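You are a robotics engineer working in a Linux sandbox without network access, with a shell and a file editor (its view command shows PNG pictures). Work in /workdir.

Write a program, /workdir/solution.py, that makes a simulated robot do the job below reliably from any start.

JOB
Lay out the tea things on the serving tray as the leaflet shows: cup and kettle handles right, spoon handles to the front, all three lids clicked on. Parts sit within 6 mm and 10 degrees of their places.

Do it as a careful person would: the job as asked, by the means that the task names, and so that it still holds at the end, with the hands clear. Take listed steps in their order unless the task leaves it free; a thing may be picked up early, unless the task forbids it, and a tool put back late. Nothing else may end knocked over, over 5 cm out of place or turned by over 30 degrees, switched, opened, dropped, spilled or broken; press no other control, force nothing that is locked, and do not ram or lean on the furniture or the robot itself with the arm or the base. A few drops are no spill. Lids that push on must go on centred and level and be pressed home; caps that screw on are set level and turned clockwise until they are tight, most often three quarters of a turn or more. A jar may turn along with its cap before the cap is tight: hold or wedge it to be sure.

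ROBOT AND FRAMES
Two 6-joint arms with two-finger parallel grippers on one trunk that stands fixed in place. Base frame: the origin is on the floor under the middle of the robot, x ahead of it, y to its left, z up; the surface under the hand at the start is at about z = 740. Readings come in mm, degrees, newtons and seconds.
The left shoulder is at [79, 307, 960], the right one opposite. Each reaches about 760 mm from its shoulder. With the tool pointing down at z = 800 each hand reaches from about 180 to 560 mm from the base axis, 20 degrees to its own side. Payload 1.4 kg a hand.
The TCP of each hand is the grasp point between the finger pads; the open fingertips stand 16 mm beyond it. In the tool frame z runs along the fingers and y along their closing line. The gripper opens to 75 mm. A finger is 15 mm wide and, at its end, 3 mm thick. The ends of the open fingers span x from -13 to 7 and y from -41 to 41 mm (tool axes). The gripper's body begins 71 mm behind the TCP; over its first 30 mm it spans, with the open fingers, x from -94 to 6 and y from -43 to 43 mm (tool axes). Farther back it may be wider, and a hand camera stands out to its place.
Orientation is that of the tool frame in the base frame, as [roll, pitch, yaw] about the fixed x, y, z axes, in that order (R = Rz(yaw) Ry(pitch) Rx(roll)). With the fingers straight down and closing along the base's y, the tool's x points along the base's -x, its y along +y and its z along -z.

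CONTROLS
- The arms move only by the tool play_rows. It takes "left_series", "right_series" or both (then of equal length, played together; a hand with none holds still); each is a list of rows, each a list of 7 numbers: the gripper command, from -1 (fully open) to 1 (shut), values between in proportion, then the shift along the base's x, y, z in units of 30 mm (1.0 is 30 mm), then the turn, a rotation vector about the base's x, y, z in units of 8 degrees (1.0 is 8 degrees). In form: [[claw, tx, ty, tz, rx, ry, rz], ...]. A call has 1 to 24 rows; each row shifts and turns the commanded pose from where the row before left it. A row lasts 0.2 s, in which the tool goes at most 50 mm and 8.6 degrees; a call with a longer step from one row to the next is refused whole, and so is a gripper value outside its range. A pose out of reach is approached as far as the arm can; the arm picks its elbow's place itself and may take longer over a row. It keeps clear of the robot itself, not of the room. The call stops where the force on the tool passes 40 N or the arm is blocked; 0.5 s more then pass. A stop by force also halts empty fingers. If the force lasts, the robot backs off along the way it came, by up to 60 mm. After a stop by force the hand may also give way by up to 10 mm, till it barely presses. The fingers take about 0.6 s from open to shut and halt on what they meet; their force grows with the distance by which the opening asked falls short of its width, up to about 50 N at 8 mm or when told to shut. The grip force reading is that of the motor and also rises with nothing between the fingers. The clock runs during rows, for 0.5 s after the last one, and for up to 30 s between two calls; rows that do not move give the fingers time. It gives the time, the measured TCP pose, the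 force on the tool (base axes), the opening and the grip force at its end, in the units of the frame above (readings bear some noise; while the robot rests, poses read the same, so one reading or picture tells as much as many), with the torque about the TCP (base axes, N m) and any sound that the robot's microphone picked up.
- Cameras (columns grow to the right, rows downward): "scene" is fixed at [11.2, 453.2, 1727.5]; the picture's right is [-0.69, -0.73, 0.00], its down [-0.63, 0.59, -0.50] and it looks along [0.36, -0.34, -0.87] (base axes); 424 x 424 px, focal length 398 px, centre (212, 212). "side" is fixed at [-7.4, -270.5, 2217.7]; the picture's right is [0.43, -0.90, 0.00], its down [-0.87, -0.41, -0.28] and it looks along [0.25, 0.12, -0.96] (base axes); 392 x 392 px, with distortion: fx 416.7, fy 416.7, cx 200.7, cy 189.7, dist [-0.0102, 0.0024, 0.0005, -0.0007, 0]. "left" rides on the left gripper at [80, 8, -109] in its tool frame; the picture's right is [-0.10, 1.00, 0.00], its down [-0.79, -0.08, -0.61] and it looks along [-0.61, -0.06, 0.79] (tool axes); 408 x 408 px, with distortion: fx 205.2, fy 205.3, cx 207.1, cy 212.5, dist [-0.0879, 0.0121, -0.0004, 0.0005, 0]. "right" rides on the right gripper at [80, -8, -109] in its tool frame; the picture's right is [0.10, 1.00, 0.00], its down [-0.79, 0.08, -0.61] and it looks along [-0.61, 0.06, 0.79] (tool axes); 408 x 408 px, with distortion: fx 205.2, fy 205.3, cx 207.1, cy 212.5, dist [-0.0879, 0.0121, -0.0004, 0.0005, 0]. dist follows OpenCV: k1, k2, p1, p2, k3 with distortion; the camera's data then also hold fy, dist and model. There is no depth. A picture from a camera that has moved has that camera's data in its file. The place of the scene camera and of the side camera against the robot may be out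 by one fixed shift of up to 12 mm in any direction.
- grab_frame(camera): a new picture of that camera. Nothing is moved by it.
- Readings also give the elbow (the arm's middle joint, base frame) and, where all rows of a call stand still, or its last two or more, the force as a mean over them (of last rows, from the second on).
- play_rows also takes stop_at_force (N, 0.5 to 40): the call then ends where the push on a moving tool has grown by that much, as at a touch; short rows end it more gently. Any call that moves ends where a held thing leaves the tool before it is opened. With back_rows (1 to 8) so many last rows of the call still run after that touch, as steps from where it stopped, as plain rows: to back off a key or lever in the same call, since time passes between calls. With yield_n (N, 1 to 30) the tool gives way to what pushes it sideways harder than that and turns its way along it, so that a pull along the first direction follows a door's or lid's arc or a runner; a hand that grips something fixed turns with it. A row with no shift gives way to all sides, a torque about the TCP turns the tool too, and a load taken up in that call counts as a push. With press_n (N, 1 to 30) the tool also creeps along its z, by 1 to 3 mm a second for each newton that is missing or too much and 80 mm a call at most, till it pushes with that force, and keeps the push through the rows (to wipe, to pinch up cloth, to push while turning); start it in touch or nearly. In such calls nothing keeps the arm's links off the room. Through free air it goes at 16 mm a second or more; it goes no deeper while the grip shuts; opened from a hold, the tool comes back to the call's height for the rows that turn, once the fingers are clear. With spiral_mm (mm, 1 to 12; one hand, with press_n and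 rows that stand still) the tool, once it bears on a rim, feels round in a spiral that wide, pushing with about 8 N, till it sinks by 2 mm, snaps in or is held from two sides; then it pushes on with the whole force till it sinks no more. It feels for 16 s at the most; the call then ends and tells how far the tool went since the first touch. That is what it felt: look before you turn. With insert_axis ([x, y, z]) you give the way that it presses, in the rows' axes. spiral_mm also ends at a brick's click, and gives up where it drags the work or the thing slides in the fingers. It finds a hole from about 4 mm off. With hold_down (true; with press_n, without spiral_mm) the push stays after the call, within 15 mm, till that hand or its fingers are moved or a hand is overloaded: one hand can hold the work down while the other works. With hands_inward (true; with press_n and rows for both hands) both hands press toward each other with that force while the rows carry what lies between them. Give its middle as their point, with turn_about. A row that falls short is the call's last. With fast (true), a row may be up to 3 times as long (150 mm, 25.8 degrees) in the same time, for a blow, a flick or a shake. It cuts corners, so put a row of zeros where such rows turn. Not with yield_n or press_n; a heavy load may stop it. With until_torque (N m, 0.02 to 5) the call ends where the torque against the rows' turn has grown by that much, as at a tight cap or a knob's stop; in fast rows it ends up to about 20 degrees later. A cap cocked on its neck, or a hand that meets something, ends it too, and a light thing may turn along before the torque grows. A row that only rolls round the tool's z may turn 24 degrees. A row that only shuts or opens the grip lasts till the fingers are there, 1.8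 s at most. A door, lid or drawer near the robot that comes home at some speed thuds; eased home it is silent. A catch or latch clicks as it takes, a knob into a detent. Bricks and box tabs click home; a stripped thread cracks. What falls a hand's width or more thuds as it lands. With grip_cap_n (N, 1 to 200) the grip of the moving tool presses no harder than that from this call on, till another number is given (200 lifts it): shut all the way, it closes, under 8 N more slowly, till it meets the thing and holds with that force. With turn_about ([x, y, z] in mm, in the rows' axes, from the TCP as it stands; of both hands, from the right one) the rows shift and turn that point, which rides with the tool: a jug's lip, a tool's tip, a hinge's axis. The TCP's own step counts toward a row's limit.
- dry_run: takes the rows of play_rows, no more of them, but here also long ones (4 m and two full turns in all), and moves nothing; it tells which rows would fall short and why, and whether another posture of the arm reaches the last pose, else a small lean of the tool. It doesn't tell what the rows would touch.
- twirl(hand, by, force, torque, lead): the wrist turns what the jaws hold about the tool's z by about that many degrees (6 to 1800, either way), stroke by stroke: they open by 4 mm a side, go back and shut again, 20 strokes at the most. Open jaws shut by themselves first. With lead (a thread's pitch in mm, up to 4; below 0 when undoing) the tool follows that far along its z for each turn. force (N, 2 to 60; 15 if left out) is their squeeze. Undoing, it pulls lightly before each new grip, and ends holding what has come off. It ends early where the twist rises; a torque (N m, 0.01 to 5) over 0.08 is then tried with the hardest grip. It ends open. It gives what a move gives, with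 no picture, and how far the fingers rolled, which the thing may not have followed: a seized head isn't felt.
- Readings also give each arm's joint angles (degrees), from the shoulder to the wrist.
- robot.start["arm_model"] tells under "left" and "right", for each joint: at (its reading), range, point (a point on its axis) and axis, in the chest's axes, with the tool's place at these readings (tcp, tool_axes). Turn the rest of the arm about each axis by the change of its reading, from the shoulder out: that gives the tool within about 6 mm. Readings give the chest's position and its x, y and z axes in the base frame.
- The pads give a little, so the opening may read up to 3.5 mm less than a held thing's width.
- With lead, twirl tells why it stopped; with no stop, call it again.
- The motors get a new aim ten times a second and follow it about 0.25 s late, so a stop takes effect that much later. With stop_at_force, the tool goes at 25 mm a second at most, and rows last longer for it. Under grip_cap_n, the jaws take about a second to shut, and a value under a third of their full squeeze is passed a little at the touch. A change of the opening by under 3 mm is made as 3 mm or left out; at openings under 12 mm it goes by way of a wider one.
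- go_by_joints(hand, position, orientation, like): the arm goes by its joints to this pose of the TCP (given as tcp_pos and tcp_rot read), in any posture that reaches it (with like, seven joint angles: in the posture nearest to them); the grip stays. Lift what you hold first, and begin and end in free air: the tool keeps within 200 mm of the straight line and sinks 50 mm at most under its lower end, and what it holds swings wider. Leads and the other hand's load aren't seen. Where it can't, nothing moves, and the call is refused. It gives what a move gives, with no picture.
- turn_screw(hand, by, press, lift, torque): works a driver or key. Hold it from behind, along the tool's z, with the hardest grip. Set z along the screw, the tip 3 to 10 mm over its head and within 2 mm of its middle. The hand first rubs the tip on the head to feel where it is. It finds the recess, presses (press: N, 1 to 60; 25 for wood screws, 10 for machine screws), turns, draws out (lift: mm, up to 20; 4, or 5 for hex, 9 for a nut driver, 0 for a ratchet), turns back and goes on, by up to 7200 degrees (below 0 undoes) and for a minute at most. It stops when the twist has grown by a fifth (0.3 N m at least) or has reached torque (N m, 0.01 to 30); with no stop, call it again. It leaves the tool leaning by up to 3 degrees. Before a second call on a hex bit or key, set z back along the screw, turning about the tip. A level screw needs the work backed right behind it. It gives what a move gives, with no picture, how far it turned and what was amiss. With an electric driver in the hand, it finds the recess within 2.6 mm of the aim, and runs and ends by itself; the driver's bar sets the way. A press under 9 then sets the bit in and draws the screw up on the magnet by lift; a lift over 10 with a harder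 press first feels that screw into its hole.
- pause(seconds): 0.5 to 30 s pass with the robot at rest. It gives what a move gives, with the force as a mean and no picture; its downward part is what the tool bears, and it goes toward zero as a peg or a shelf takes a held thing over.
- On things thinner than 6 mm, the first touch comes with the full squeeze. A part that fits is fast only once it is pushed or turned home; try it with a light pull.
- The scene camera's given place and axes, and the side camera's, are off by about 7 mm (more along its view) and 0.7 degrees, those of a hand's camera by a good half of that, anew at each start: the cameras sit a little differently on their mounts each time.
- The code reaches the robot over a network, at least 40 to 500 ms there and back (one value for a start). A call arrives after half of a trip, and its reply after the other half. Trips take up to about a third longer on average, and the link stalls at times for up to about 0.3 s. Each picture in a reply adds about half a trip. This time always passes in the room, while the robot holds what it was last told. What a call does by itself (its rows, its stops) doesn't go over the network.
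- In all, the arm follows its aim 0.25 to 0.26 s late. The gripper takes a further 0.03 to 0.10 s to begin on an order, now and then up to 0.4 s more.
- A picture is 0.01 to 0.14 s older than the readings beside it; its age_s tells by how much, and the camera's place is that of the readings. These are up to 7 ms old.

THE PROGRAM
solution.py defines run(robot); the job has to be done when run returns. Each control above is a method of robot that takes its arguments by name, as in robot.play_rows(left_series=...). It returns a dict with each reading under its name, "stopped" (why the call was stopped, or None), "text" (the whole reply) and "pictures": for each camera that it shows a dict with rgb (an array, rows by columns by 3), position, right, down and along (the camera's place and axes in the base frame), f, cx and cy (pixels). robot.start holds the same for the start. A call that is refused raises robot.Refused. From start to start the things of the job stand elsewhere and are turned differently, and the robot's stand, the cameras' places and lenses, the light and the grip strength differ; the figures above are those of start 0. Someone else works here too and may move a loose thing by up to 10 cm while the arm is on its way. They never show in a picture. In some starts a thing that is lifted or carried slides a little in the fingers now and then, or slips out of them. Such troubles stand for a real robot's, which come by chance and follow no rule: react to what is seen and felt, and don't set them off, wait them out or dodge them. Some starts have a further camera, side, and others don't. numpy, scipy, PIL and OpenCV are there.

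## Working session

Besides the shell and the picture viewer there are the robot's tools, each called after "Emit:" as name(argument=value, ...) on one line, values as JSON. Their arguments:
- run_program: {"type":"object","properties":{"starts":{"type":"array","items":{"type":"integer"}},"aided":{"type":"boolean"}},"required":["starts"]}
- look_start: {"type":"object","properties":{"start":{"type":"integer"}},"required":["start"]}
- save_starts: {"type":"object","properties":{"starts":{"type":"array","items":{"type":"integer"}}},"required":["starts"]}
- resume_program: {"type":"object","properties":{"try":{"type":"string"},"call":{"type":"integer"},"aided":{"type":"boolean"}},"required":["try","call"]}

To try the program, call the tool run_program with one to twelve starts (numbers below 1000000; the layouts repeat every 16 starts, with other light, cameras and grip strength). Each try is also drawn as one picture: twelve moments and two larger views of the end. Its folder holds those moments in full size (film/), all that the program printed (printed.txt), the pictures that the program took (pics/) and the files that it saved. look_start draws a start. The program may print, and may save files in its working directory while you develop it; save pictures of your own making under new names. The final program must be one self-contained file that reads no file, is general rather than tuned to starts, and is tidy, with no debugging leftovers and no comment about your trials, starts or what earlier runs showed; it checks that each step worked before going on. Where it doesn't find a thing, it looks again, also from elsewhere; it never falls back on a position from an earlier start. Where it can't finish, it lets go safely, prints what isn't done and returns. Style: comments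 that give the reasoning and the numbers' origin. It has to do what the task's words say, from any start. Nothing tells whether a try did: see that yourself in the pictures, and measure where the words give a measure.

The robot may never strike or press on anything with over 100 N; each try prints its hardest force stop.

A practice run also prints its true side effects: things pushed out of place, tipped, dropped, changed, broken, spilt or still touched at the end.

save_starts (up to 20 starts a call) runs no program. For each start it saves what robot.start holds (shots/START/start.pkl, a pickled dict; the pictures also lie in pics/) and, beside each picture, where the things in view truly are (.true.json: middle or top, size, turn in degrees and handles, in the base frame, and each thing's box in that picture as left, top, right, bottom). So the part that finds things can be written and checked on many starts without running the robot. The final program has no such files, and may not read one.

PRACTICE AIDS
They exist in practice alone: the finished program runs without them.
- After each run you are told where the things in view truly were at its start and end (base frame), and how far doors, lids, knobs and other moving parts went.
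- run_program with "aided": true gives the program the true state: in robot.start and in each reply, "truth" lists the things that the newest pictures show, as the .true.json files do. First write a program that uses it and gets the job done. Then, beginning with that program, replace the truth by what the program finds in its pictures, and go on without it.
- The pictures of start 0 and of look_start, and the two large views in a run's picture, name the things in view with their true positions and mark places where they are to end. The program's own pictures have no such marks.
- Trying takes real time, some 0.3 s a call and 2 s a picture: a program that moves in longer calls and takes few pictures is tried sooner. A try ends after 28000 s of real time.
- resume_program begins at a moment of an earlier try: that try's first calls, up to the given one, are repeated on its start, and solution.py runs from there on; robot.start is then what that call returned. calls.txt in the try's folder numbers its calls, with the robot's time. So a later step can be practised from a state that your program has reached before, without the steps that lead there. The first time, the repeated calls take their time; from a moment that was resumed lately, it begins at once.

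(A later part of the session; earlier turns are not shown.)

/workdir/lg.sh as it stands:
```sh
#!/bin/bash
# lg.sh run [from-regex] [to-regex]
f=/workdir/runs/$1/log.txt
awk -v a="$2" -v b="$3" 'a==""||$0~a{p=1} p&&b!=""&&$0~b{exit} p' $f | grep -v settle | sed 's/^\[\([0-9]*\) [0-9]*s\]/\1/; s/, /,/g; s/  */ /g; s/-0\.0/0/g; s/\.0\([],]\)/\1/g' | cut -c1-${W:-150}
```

```bash
cd /workdir && cat src/p5_parts.py
```

```text
# ----------------------------------------------------------------------------------------------
# The things. Sizes and colours were measured in close-ups. Each frame has its origin under the
# thing's middle (under the axis of a cup or kettle), with x toward a handle.
# ----------------------------------------------------------------------------------------------

WHITE, GLAZE, GREY, STEEL, BLACK = (200,) * 3, (230,) * 3, (120,) * 3, (140,) * 3, (45,) * 3
PINK, GREEN, YELLOW = (205, 150, 170), (55, 120, 70), (195, 180, 45)
BLUE, PURPLE, CORK = (70, 100, 170), (160, 110, 200), (175, 130, 80)
BROWN, GOLD = (105, 68, 60), (165, 135, 75)


def rib(ring):
    return loft([np.c_[ring(d), np.full(len(ring(d)), z)] for d, z in
                 ((2.4, 5), (2.4, 7), (1.4, RIB_TOP), (-1.4, RIB_TOP), (-2.4, 7), (-2.4, 5))], GOLD)


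def tray_shape():
    corners = np.array([(1, 1), (-1, 1), (-1, -1), (1, -1)])
    return Shape(slab(220, 154, 19, BROWN, (-4, 0), (0, 16), (-1, 18), (-4, 18), (-10, TRAY_FLOOR)),
                 *[rib(lambda d: circle(28) * (r + d) + (x, y)) for x, y, r in RINGS.values()],
                 *[rib(lambda d: corners * (a + d, b + d) + (x, y)) for x, y, a, b in FRAMES.values()],
                 step=7)


def leaflet_shape():
    """An A3 sheet that leans back by 30 degrees, with its eight pictures of the tray."""
    sheet, print_ = turn(0, 60), np.array([(44, 17), (-38, 28), (-48, -17), (34, -29)])
    middles = [(x, 191) for x in (-147, -47, 53, 153)] + [(-147, 61), (-47, 61), (53, 76)]
    return Shape(slab(210, 148.5, 0, GLAZE, (0, -2), (0, 0), place=sheet @ shift(0, 148.5)),
                 *[profiled(lambda d: print_ + m, ((140, 115, 105), (0, 0), (0, 0.3)), sheet)
                   for m in middles],
                 slab(43.5, 30.5, 0, BROWN, (0, 0), (0, 0.3), place=sheet @ shift(148.5, 71.5)),
                 box(WHITE, (-210, 210), (150, 300), (0, 250)), step=9)


def tub_shape(label):
    return Shape(slab(25.8, 40, 8, PINK, (-0.8, 0), (0, 40), (-2.8, 40), (170, 115, 135), (-3.4, 2.5)),
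                 *[box(label, (x - 0.3, x + 0.3), (-24.6, 24.6), (12.3, 25.8)) for x in (-25.5, 25.5)],
                 *[box(label, (-14.8, 14.8), (y - 0.3, y + 0.3), (12.3, 25.8)) for y in (-39.7, 39.7)])


def pack_shape(colour):
    return Shape(box(colour, (-19.7, 19.7), (-32, 32), (0, 33)),
                 box(GLAZE, (-7.1, 7.1), (-32.3, 32.3), (0, 33.3)))


def lid_shape(label):
    return Shape(box(PINK, (-29.5, 29.5), (-43.2, 43.2), (0, 11)),
                 box(label, (-14.7, 14.7), (-25.5, 25.5), (10.8, 11.2)))


def stand_shape():
    oval = shift(z=26) @ turn(0, 90) @ np.diag([36, 30, 1, 1])
    return Shape(lathe(BLACK, (42, 0), (42, 6.6)),
                 *[lathe(BLACK, (1, y - 1), (1, y + 1), place=oval, sides=20) for y in (-15, 15)])


def kettle_shape():
    return Shape(lathe(BLACK, (58, 0), (59, 7), STEEL, (60, 12), (58, 36), (40.8, 122), BLACK,
                       (40.8, 132), WHITE, (37.2, 132), (35, 35, 35), (54, 36), (54, 8)),
                 tube(BLACK, 8.8, (45, 117), (74, 119), (97, 101), (102, 76), (97, 49), (78, 35), (64, 35)),
                 loft([[(-40, 0, 115)] * 3, [(-40, 12, 122), (-40, -12, 122), (-46, 0, 98)],
                       [(-66, 0, 124)] * 3], STEEL), step=4.5)


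def cup_shape():
    return Shape(lathe(GLAZE, (24.5, 0), (27.5, 3), (29.8, 51), BLUE, (29.9, 55.6), GLAZE,
                       (30, 62.3), (27.6, 62.3), WHITE, (26, 10), (90, 90, 90)),
                 tube(GLAZE, 3.7, (28, 52), (40, 54), (47, 49), (51.5, 39), (46, 27), (38, 21), (26, 20)))


def glass_shape():
    """All that shows of the glass for sure is its dark rim."""
    return Shape(loft([np.c_[circle(28) * r, np.full(28, z)] for r, z in
                       ((27.4, 91), (30, 91), (30, 92), (27.4, 92), (27.4, 91), (30, 91))], BLACK))


def sweet_shape():
    corners = np.array([(0, 1, 1), (0, -1, 1), (0, -1, -1), (0, 1, -1)])
    wing = [corners * (0, y, z) + (x, 0, 7) for x, y, z in
            ((10, 0, 0), (10, 4, 2), (19.6, 8.5, 1), (19.6, 0, 0))]
    return Shape(slab(11.2, 8.1, 4, PURPLE, (-3, 0), (0, 3), (0, 11.5), (-3, 14.5)),
                 *[loft(apply(turn(2, a), wing), PURPLE) for a in (0, 180)], step=2.5)


def spoon_shape():
    return Shape(slab(6, 31.7, 0, BLACK, (-1, 0), (0, 2), (0, 9.3), (-1.5, 11), place=shift(0, -26.8)),
                 box(STEEL, (-2.5, 2.5), (5, 25), (4, 6)),
                 lathe(STEEL, (0.6, 0), (1, 5), (0.6, 7), sides=16,
                       place=shift(0, 41.7) @ np.diag([12, 17, 1, 1])))


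# -- ways to take hold

SAUCER_RIM = 58.0, 14.0     # radius and height of its lower edge
TILTS = (-35, -20, 0, 15, 28, 38, 46, 52, 57, 60, 62.5)     # positive with the camera below
FINE_TILTS = TILTS + (22, 33, 42)      # for what lies in the narrow strip behind the tray


def pinches(width, spots, headings, tilts=TILTS, skews=(), spare=22):
    """Grasps with the fingers upright on two sides: (open pose, shut pose, width, opening, cost).

    A spot is (x, y, height of the fingertips, cost). A skew grasp comes down turned away from the
    thing's sides, and turns the thing into line as it shuts."""
    grasps = []
    for (x, y, low, cost), heading, tilt in itertools.product(spots, headings, tilts):
        T = tool(heading, tilt)
        pad, tips = apply(T, (-3, 0, 8)), apply(T, [(5.5, 0, 16), (-11.5, 0, 16)])
        T[:3, 3] = x - pad[0], y - pad[1], low - tips[:, 2].min()
        cost += (tilt / (38 if tilt > 0 else 25)) ** 2
        grasps.append((T, T, width, min(width + spare, OPEN), cost))
        for skew in skews if tilt > 25 else ():
            for sign in (-1, 1):
                grasps.append((stood(x, y, 0, sign * skew) @ shift(-x, -y) @ T, T, width,
                               min(width + spare + skew, OPEN), cost + 2 + skew / 8))
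    return grasps


def pokes():
    """Poses in which the shut fingertips bear on the origin from above, and their costs."""
    headings, tilts = np.array(list(itertools.product(range(0, 360, 20), (-15, 0, 15, 28, 40)))).T
    edge = np.select([tilts > 0, tilts < 0], [5.5, -11.5], -3)
    return tool(headings, tilts, 0 * tilts) @ np.array([shift(-x, 0, -16) for x in edge]), (tilts / 20) ** 2


def rim_pinches():
    """The saucer is wider than the jaws: one finger slides under its rim, the other lies on it."""
    grasps = []
    for tilt, roll, slant in itertools.product((62, 56, 50, 44, 38, 30), (90, -90), (0, -20, 20, -35, 35)):
        T = tool(0, tilt, roll)
        up, down = T[:3, 1] * np.sign(T[2, 1]), T[:3, 2].copy()
        T = T @ turn(1, slant)
        # The lower pad comes up against the rim's edge as the fingertip is about to meet the ground.
        depth = min((13.2 - 3 * up[2]) / -down[2], 18) - 8.5 * abs(np.sin(np.radians(slant)))
        T[:3, 3] = (-SAUCER_RIM[0], 0, SAUCER_RIM[1]) + 20 / 2 * up + depth * down - apply(T, (-3, 0, 16))
        grasps.append((T, T, 3.5, 20, ((62 - tilt) / 10) ** 2 + abs(slant) / 15))
    return grasps


def pad_normal(T):
    """The closing line of a hand that lies on its side, pointing upward."""
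    return T[..., :3, 1] * np.sign(T[..., 2:3, 1])


def backed(T, entry):
    """Where fingers that slide in under a rim start from: back up a slope half as steep as the pads."""
    T = T.copy()
    T[..., :3, 3] += entry * unit((0, 0, 1) - pad_normal(T))
    return T


def kettle_pinches():
    """On its rim, between handle and spout, with the pads leaning inward as its wall does."""
    lean = about((38.7, 0, 129), turn(1, -7))
    return [(turn(2, a) @ lean @ T, turn(2, a) @ lean @ T, *rest)
            for a in (*range(-135, -44, 15), *range(45, 136, 15))
            for T, _, *rest in pinches(5, [(38.7, 0, 117, 0)], (-90, 90), (0, 15, 28, 38), spare=23)]


def hanging(grasp):
    """A pinched saucer in the tool frame: it turns until its wall (22 degrees steep) lies flat
    between the pads, so it hangs with its far side low."""
    out = unit(apply(grasp, (-3, 0, 0)) * (1, 1, 0))
    wall = np.r_[-np.sin(np.radians(22)) * out[:2], np.cos(np.radians(22))]
    pads, point = pad_normal(grasp), 57 * out + (0, 0, 15)
    held = inv(grasp) @ about(point, nudge([0, 0, 0, *np.degrees(np.arccos(wall @ pads))
                                            * unit(np.cross(wall, pads))]))
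    return shift(y=-apply(held, point)[1]) @ held


def loosened(width):
    """The opening that lets a thing go."""
    return np.clip(width + 9, 20, OPEN)


class Kind:
    """period: the turn after which it is the same again (0 if round); level: the height of its
    clearest outline; foot: the radius that it stands within; weight and squeeze in N."""

    def __init__(self, name, shape, period, level, foot=0, weight=0, squeeze=0, grasps=(), count=1):
        self.name, self.shape, self.period, self.level = name, shape, period, level
        self.foot, self.weight, self.squeeze, self.count = foot, weight, squeeze, count
        self.turns = turn(2, np.arange(0, 360, period or 15))
        self.skin = shape.surface(90 if name == "board" else 1.8).astype(np.float32)
        if shape.low[2] > 0 and grasps:
            self.skin = np.r_[self.skin, self.skin[::4] * (0.85, 0.85, 0)]      # the glass's unseen foot
        self.twin = None
        self.entry = 22.0 if name == "saucer" else 0.0      # how far the fingers slide in sideways
        # Tubs and narrow frames leave no room for fingers: the last millimetres are a drop.
        self.drop = {"tea pack": 19, "sugar pack": 19, "spoon": 3, "sweet": 3}.get(name, 0)
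        if grasps:
            opens, shuts, self.widths, self.openings, self.costs = map(np.array, zip(*grasps))
            self.opens, self.shuts = self.turns @ opens[:, None], self.turns @ shuts[:, None]
            self.skew = abs(opens - shuts).max((1, 2)) > 0
            self.loose = loosened(self.widths)
            self.bulk = shape.surface(9)
            self.bulk = np.r_[self.bulk, self.bulk[::2] * (1, 1, 0)]


def make_kinds():
    kinds = [
        Kind("tray", tray_shape(), 360, 18),
        Kind("board", Shape(box((60, 60, 65), (-150, BOARD_FRONT), (-BOARD_END, BOARD_END),
                                (796, BOARD_TOP)), step=12), 360, 0),
        Kind("leaflet", leaflet_shape(), 360, 0),
        Kind("basket", Shape(slab(156.5, 116.5, 26, GREY, (-10, 0), (0, 62.5), STEEL, (-3, 62.5), GREY,
                                  (-13, 4)), step=7), 180, 62),
        Kind("stand", stand_shape(), 180, 6, 42, 1.0, 25, pinches(
            32, [(0, 0, 26, 0), (-14, 0, 30, 1.5), (-24, 0, 26, 3)], (0,), skews=(20, 35, 50))),
        Kind("kettle", kettle_shape(), 360, 132, 60, 3.0, 50, kettle_pinches()),
        Kind("napkin pack", Shape(box(WHITE, (-50, 50), (-10.5, 10.5), (0, 66)),
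                                  box(BLUE, (-12.8, 12.8), (-10.8, 10.8), (0, 66.3))),
             180, 66, 51, 0.3, 15, pinches(21, [(0, 0, 52, 0)], (0,), TILTS[:6])),
        Kind("kettle lid", Shape(lathe(BLACK, (36, 0), (39, 4), (39, 11), WHITE, (35.2, 12), BLACK,
                                       (8.5, 15), (12, 26), (11.5, 31))),
             0, 12, 37, 0.4, 40, pinches(23, [(0, 0, 16.5, 0)], (0,), spare=28)),
        Kind("coaster", Shape(lathe(CORK, (34, 0), (34, 13), (29.8, 13), (29.8, 6))),
             0, 13, 34, 0.2, 15, pinches(68, [(0, 0, 6.5, 0)], (0,))),
        Kind("sweet", sweet_shape(), 180, 9, 22, 0.1, 6,
             pinches(16, [(0, 0, 5.5, 0)], (0,), FINE_TILTS, (20, 35))
             + pinches(27, [(0, 0, 2.5, 3)], (90,), FINE_TILTS, (20,), spare=36)),
        Kind("saucer", Shape(lathe(GLAZE, (33, 0), (34, 4), (58, 14), (58, 16.5), (52.8, 16.5), BLUE,
                                   (50, 15.4), GLAZE, (27.6, 7.5), (26, 5), sides=36)),
             0, 16, 34, 1.2, 45, rim_pinches(), count=2),
        Kind("spoon", spoon_shape(), 360, 9, 60, 0.2, 25, pinches(
            12, [(0, -12, 3.5, 0), (0, -30, 3.5, 1), (0, -48, 3.5, 2.5)], (-90, 90), FINE_TILTS, (20, 35),
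            spare=18), count=2),
        Kind("glass", glass_shape(), 0, 92, 26, 1.2, 20, pinches(60, [(0, 0, 70, 0)], (0,))),
        Kind("cup", cup_shape(), 360, 62, 26, 1.2, 25, pinches(
            60, [(0, 0, 40, 0)], (0, 20, 40, -20, -40, 180, 160, 140, 200, 220)), count=2)]
    for name, colour in (("tea", GREEN), ("sugar", YELLOW)):
        kinds += [
            Kind(name + " tub", tub_shape(colour), 180, 40, 45, 0.4, 20, pinches(
                52, [(0, 0, 21, 0), (0, -16, 24, 1.5), (0, -29, 29, 3), (0, -35, 31, 10)], (90,), skews=(12, 20))
                + pinches(3, [(0, y, 27, 4) for y in (-38.6, 38.6)] + [(-13, y, 29, 7) for y in (-38.6, 38.6)],
                          (0,), TILTS[2:10], skews=(20,), spare=18)),
            Kind(name + " pack", pack_shape(colour), 180, 33, 38, 0.3, 15, pinches(
                39.5, [(0, 0, 23, 0), (0, -14, 23, 1.5), (0, -24, 23, 3), (0, -32, 26, 9)], (90,), skews=(20, 35))
                + pinches(64, [(0, 0, 23, 1), (-11, 0, 23, 3), (-17, 0, 25, 6), (-22, 0, 26, 12)], (0,))),
            Kind(name + " lid", lid_shape(colour), 180, 11, 52, 0.2, 40, pinches(
                59, [(0, 0, 2, 0), (0, 10, 2, 1), (0, 20, 2, 2), (0, -25, 2, 4)], (90,), skews=(12,)))]
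    for tea, sugar in zip(kinds[-6:-3], kinds[-3:]):
        tea.twin, sugar.twin = sugar, tea
    return {kind.name: kind for kind in kinds}


class Thing:
    def __init__(self, kind, pose):
        self.kind, self.pose = kind, pose
        self.place = None        # the place of the leaflet's plan that it has been laid in

    @property
    def body(self):
        return self.kind.shape, self.pose

    @property
    def middle(self):
        return apply(self.pose, self.kind.shape.middle)

    def covers(self, points):
        """Which of the points lie over or under the thing."""
        local, shape = apply(inv(self.pose), points)[..., :2], self.kind.shape
        if self.kind.period in (0, 360) and abs(shape.low[0] - shape.low[1]) < 9:
            return norm(local) < -shape.low[1]
        return ((local > shape.low[:2]) & (local < shape.high[:2])).all(-1)
```

```bash
cd /workdir && W=130 ./lg.sh 045_start135 "TEA LID" "KETTLE LID" | grep -v "fit v\[[0-9]*,[0-9]*\] tea lid" | head -70; echo; W=130 ./lg.sh 045_start123 "TEA LID" "KETTLE LID" | grep -v "fit v" | head -90
```

```text
410 TEA LID cpu 50
410 take tea lid at [568,-372,740] right tilt 28 at [536,-374,759] open 75 skew False
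413 fit v[100] tea lid d=[2.5,0.1,-0.1,0,0,0.1] s=0.66 n=142
422 reached,left [-0.5,1.5,0.3,-0.1,0.2,0.2] F [1,0,3]
424 grip 0 gap 58.1 F 34 moved [0.2,1,0]
426 in_hand v101 d=[0.8,0.1,0.8,-0.1,0.5,-0.1] s=0.65/0.66 gap 58.1 lean 1
426 put FINAL [445,96,780] tilt 28 at [414,95,798] level 1
428 in_hand v102 d=[-1.2,0.6,-3.1,1.5,21.4,-0.1] s=0.07/0.27 gap 58.1 lean 20
428 put FINAL [445,96,780] tilt 50 at [412,95,798] level 1
430 in_hand v103 d=[0,0,-0.1,0.1,0.1,0] s=0.35/0.39 gap 58.1 lean 1
430 fit v[103] tray d=[-0.9,-0.6,1,-0.1,0,-0.2] s=0.45 n=564
430 fit v[103] tea tub d=[0,-0.5,0,0,0,-0.7] s=0.48 n=100
438 reached,left [-2.2,-1.1,-7.1,-0.1,0.8,0.2] F [-1,-1,4]
439 high 6.1
443 press False in 3 moved [2.5,1.1,-1.2]
444 put FINAL [445,96,780] tilt 50 at [413,95,798] level 1
446 in_hand v104 d=[0,0,-1.4,0.1,10.8,-0.2] s=0.22/0.59 gap 58.1 lean 11
446 put FINAL [445,96,780] tilt 61 at [412,95,798] level 1
448 in_hand v105 d=[0,0,-0.5,0,-0.3,0] s=0.60/0.66 gap 58.1 lean 1
448 fit v[105] tray d=[-0.9,-0.6,0.3,-0.1,0,-0.1] s=0.47 n=489
448 fit v[105] tea tub d=[-0.2,-0.2,-0.1,0.1,0,-0.4] s=0.55 n=99
455 reached,left [-0.2,-2.4,-6.9,-0.1,1.1,0.4] F [-1,-2,5]
456 high 5.7
460 press False in 3 moved [2,0.9,-0.5]
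461 put FINAL [446,96,780] tilt 60 at [412,95,799] level 1
463 in_hand v106 d=[0,0,0,0,0,0] s=0.66/0.66 gap 58.1 lean 1
463 fit v[106] tray d=[0.1,-0.8,0.9,-0.1,0,-0.2] s=0.47 n=499
463 fit v[106] tea tub d=[0.1,0,0,0,0,-0.3] s=0.55 n=100
467 reached,left [-0.4,-2.7,-5.6,-0.4,0.4,-0.1] F [-4,-5,6]
468 high 4.7
472 press False in 3 moved [2.3,0.7,-0.3]
473 put FINAL [446,96,780] tilt 60 at [412,96,799] level 1
475 in_hand v107 d=[0,0,0.2,0,0.1,0] s=0.66/0.66 gap 58.1 lean 1
475 fit v[107] tray d=[0.5,-1.6,0.6,-0.1,0,-0.2] s=0.47 n=498
475 fit v[107] tea tub d=[0.1,0,0,0,0,0.1] s=0.55 n=99
480 reached,left [-1.5,-1.7,-5.8,-0.1,0.9,0.1] F [-2,-3,5]
481 high 4.7
485 press False in 3 moved [1.2,2,0.1]
486 grip 68 gap 68.2 F 0 moved [-4.6,-1.3,-6]
490 fit v[108] tray d=[0,-1.4,0.9,-0.1,0,0.1] s=0.48 n=470
490 fit v[109] tray d=[0.3,0.1,0.8,0,0,-0.1] s=0.53 n=431
490 stands [3.6,-10.9,3.5,3.4,2.9,0.3]
490 take tea lid at [457,99,783] left tilt -5 at [465,100,801] open 75 skew False
494 fit v[110] tea lid d=[0.9,0.4,0.4,0,0,-0.2] s=0.74 n=130
497 reached,left [-0.3,0.5,-2.6,0.1,0.2,-0.1] F [-1,0,2]
499 grip 0 gap 58.7 F 33 moved [-0.3,0.4,-0.3]
501 in_hand v111 d=[-0.4,-0.5,0.7,-0.8,0.4,0.2] s=0.68/0.70 gap 58.7 lean 6
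501 put stage [578,198,740] tilt 1 at [575,192,758] level 1
504 in_hand v112 d=[0,0.1,0,0.2,0,-0.1] s=0.60/0.64 gap 58.7 lean 0
504 fit v[112] tray d=[-0.1,2.3,-0.2,0,0,-0.1] s=0.53 n=63
510 reached,left [-0.8,0.3,-2,-0.1,-0.1,0.3] F [2,-1,6]
511 high 1.5
512 grip 75 gap 74.8 F 0 moved [-1.1,0.6,-4]
514 fit v[113] tray d=[-0.1,3,-0.2,0,0,-0.1] s=0.53 n=82
514 fit v[113] tea lid d=[1.4,-4.3,0.6,0,0,0] s=0.50 n=125
514 take tea lid at [577,196,740] left tilt 0 at [568,181,758] open 75 skew False
517 fit v[114] tea lid d=[-1.6,2,0.1,0,0,-0.2] s=0.48 n=124
520 reached,left [0.8,-0.5,2.6,0,-0.2,0] F [-2,1,2]
525 grip 0 gap 58.3 F 34 moved [0.8,-0.1,-0.2]
527 in_hand v115 d=[-0.8,0.3,-0.4,-0.3,-0.2,-0.1] s=0.63/0.63 gap 58.3 lean 0
527 put FINAL [446,96,780] tilt 2 at [464,97,795] level 1
530 in_hand v116 d=[0.1,-0.1,0,0,-0.3,-0.1] s=0.71/0.70 gap 58.3 lean 1
530 fit v[116] tray d=[-0.4,-0.2,0.4,0,0,0] s=0.49 n=420
530 fit v[116] tea tub d=[0,-0.9,0,0,0,0] s=0.18 n=11
534 reached,left [-0.6,-1,-0.6,0,-0.1,-0.2] F [-1,0,4]
535 high 0
536 !! snap 
537 press True in 1 moved [0.3,0.5,-1.1]
538 grip 68 gap 68.4 F 0 moved [-0.2,0,-0.4]
543 fit v[117] tray d=[-0.7,0.1,0.8,0,0,0] s=0.52 n=466

320 TEA LID cpu 46
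320 take tea lid at [506,-428,740] right tilt 28 at [475,-430,759] open 75 skew False
327 reached,left [-1,-0.1,0.8,0.1,0.1,-0.1] F [-1,-1,2]
328 grip 0 gap 58.2 F 36 moved [0,-0.4,-0.1]
330 in_hand v86 d=[-4.6,-0.5,-7.3,-1.9,16.6,0.4] s=0.05/0.26 gap 57.8 lean 17
330 put FINAL [423,106,780] tilt 45 at [394,106,804] level 1
333 in_hand v87 d=[1.5,0,-1.7,0,9.9,-0.6] s=0.21/0.52 gap 57.8 lean 10
333 put FINAL [423,106,780] tilt 54 at [391,106,804] level 1
335 in_hand v88 d=[0,0,0.1,0,0,0] s=0.43/0.45 gap 57.8 lean 1
342 reached,left [-3.2,-1.4,-7.9,-0.5,1.2,0.4] F [-2,-4,4]
343 high 6.0
347 press False in 3 moved [3.4,1.6,-1.2]
348 put FINAL [423,106,780] tilt 54 at [391,106,804] level 1
350 in_hand v89 d=[1.5,0.1,1.2,-1,4.4,0] s=0.13/0.44 gap 57.8 lean 6
355 reached,left [-4.6,-2.4,-8.9,-0.9,1.5,0.6] F [-1,-3,5]
356 high 7.7
360 press False in 3 moved [2.6,-0.3,-0.5]
361 put FINAL [423,106,780] tilt 59 at [390,106,802] level 1
363 in_hand v90 d=[0,0,0,0,0,0] s=0.31/0.37 gap 57.8 lean 1
367 reached,left [-0.1,-2.2,-7.1,-0.3,0.7,0] F [-2,0,4]
368 high 6.2
372 press False in 3 moved [3.3,0.1,-1.2]
373 put FINAL [424,106,780] tilt 59 at [390,106,802] level 1
375 in_hand v91 d=[0,0,-0.2,0.1,0,0] s=0.68/0.62 gap 57.8 lean 1
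382 reached,left [-1.3,-1.5,-7.5,0,1,0.1] F [-1,-1,4]
383 high 7.0
387 press False in 3 moved [2.6,1.9,-0.9]
388 grip 68 gap 67.8 F 0 moved [-5.2,-0.4,-12.4]
392 stands [-6.7,11.2,5.1,-5.7,-8.5,2]
392 take tea lid at [435,111,785] left tilt 39 at [404,110,806] open 75 skew True
400 reached,left [-0.5,-0.1,-0.5,0.3,0.2,-0.4] F [0,1,3]
401 grip 0 gap 58.2 F 33 moved [1,0.1,-0.1]
403 in_hand v95 d=[0.7,0.3,0.2,-0.3,-0.8,2.4] s=0.60/0.58 gap 58.2 lean 10
403 put FINAL [424,104,780] tilt 45 at [391,103,797] level 1
405 in_hand v96 d=[0,0,0,-0.1,-0.2,0] s=0.61/0.61 gap 58.2 lean 0
410 reached,left [-5.7,2.7,-7.3,0.7,1.4,-0.1] F [-2,0,6]
411 high 5.9
415 press False in 3 moved [2,0.3,-0.7]
416 put FINAL [423,104,780] tilt 45 at [391,103,798] level 1
418 in_hand v97 d=[0.1,0,0.2,-0.1,0.7,0] s=0.41/0.58 gap 58.2 lean 1
421 reached,left [-5,2,-7,0.5,1.2,-0.3] F [0,0,4]
422 high 4.9
426 press False in 3 moved [1.8,-0.4,-0.2]
427 put FINAL [424,104,780] tilt 45 at [391,104,798] level 1
429 in_hand v98 d=[0,0,-0.1,0,0.9,0] s=0.48/0.57 gap 58.2 lean 1
433 reached,left [-4.2,1,-5.9,0.6,1.4,-0.3] F [-2,1,5]
434 high 4.5
438 press False in 3 moved [2.6,-0.7,-0.1]
439 put FINAL [423,104,780] tilt 46 at [391,104,798] level 1
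441 in_hand v99 d=[0,0,0,0,0.7,0] s=0.52/0.59 gap 58.2 lean 1
446 reached,left [-4.1,3,-6.3,0.8,1.3,-0.4] F [-1,0,5]
447 high 5.1
450 TEXT every row is in reach
453 press False in 5 moved [1.6,0.1,-0.4]
454 TEXT left hand out of reach,approached as far as the arm can: row 1 (row 1: the arm can't take that pose from this posture; sh
454 grip 68 gap 68.0 F 0 moved [0.6,0.2,1.6]
455 !! resync [0.4,-1,-4.3,8.3,1.4,-0.4] t: 768.1|left_tcp_pos: [397.2,88.9,866.4]|left_tcp_rot: [-171.6,57.2,-173.6]|left_contact
459 stands [0.3,14,1.9,-5.6,-1.6,1]
459 take tea lid at [437,103,782] left tilt 22 at [453,105,799] open 75 skew True
467 reached,left [1.4,-1,3.3,-0.1,-0.6,-0.2] F [0,1,1]
470 grip 0 gap 60.3 F 32 moved [0,-0.4,0.3]
472 in_hand v103 d=[3.4,-0.6,-0.5,1.5,-0.1,4.2] s=0.59/0.61 gap 60.3 lean 6
472 put stage [566,81,740] tilt 28 at [572,73,759] level 1
474 in_hand v104 d=[0,0,-0.1,-0.2,-0.1,0.1] s=0.49/0.50 gap 60.3 lean 0
478 reached,left [0.6,1.1,0.8,0,-0.3,0.1] F [1,0,2]
479 high -1.7
480 grip 75 gap 75.0 F 0 moved [-0.6,-0.5,-1]
482 take tea lid at [566,81,740] left tilt 38 at [550,109,758] open 75 skew False
489 reached,left [-1.2,1.8,0.4,0.2,0.1,-0.3] F [0,0,2]
493 grip 0 gap 58.2 F 38 moved [-0.8,-0.9,0.1]
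495 in_hand v107 d=[-0.2,0.3,-0.9,0.6,0.4,1.1] s=0.48/0.48 gap 58.2 lean 1
495 put FINAL [423,104,780] tilt 38 at [393,105,799] level 1
497 in_hand v108 d=[-0.1,0,-0.2,0,-0.2,0] s=0.60/0.61 gap 58.2 lean 0
501 reached,left [-0.4,-0.4,-0.5,0.1,0.3,-0.1] F [-1,1,4]
502 high -0.5
503 !! snap 
504 press True in 1 moved [0.7,1,-1.4]
505 grip 68 gap 68.0 F 0 moved [-2,-1.1,-0.9]
509 stands [0.1,1.2,-0.9,0.3,-0.2,-0.8]
509 = tea lid 
```

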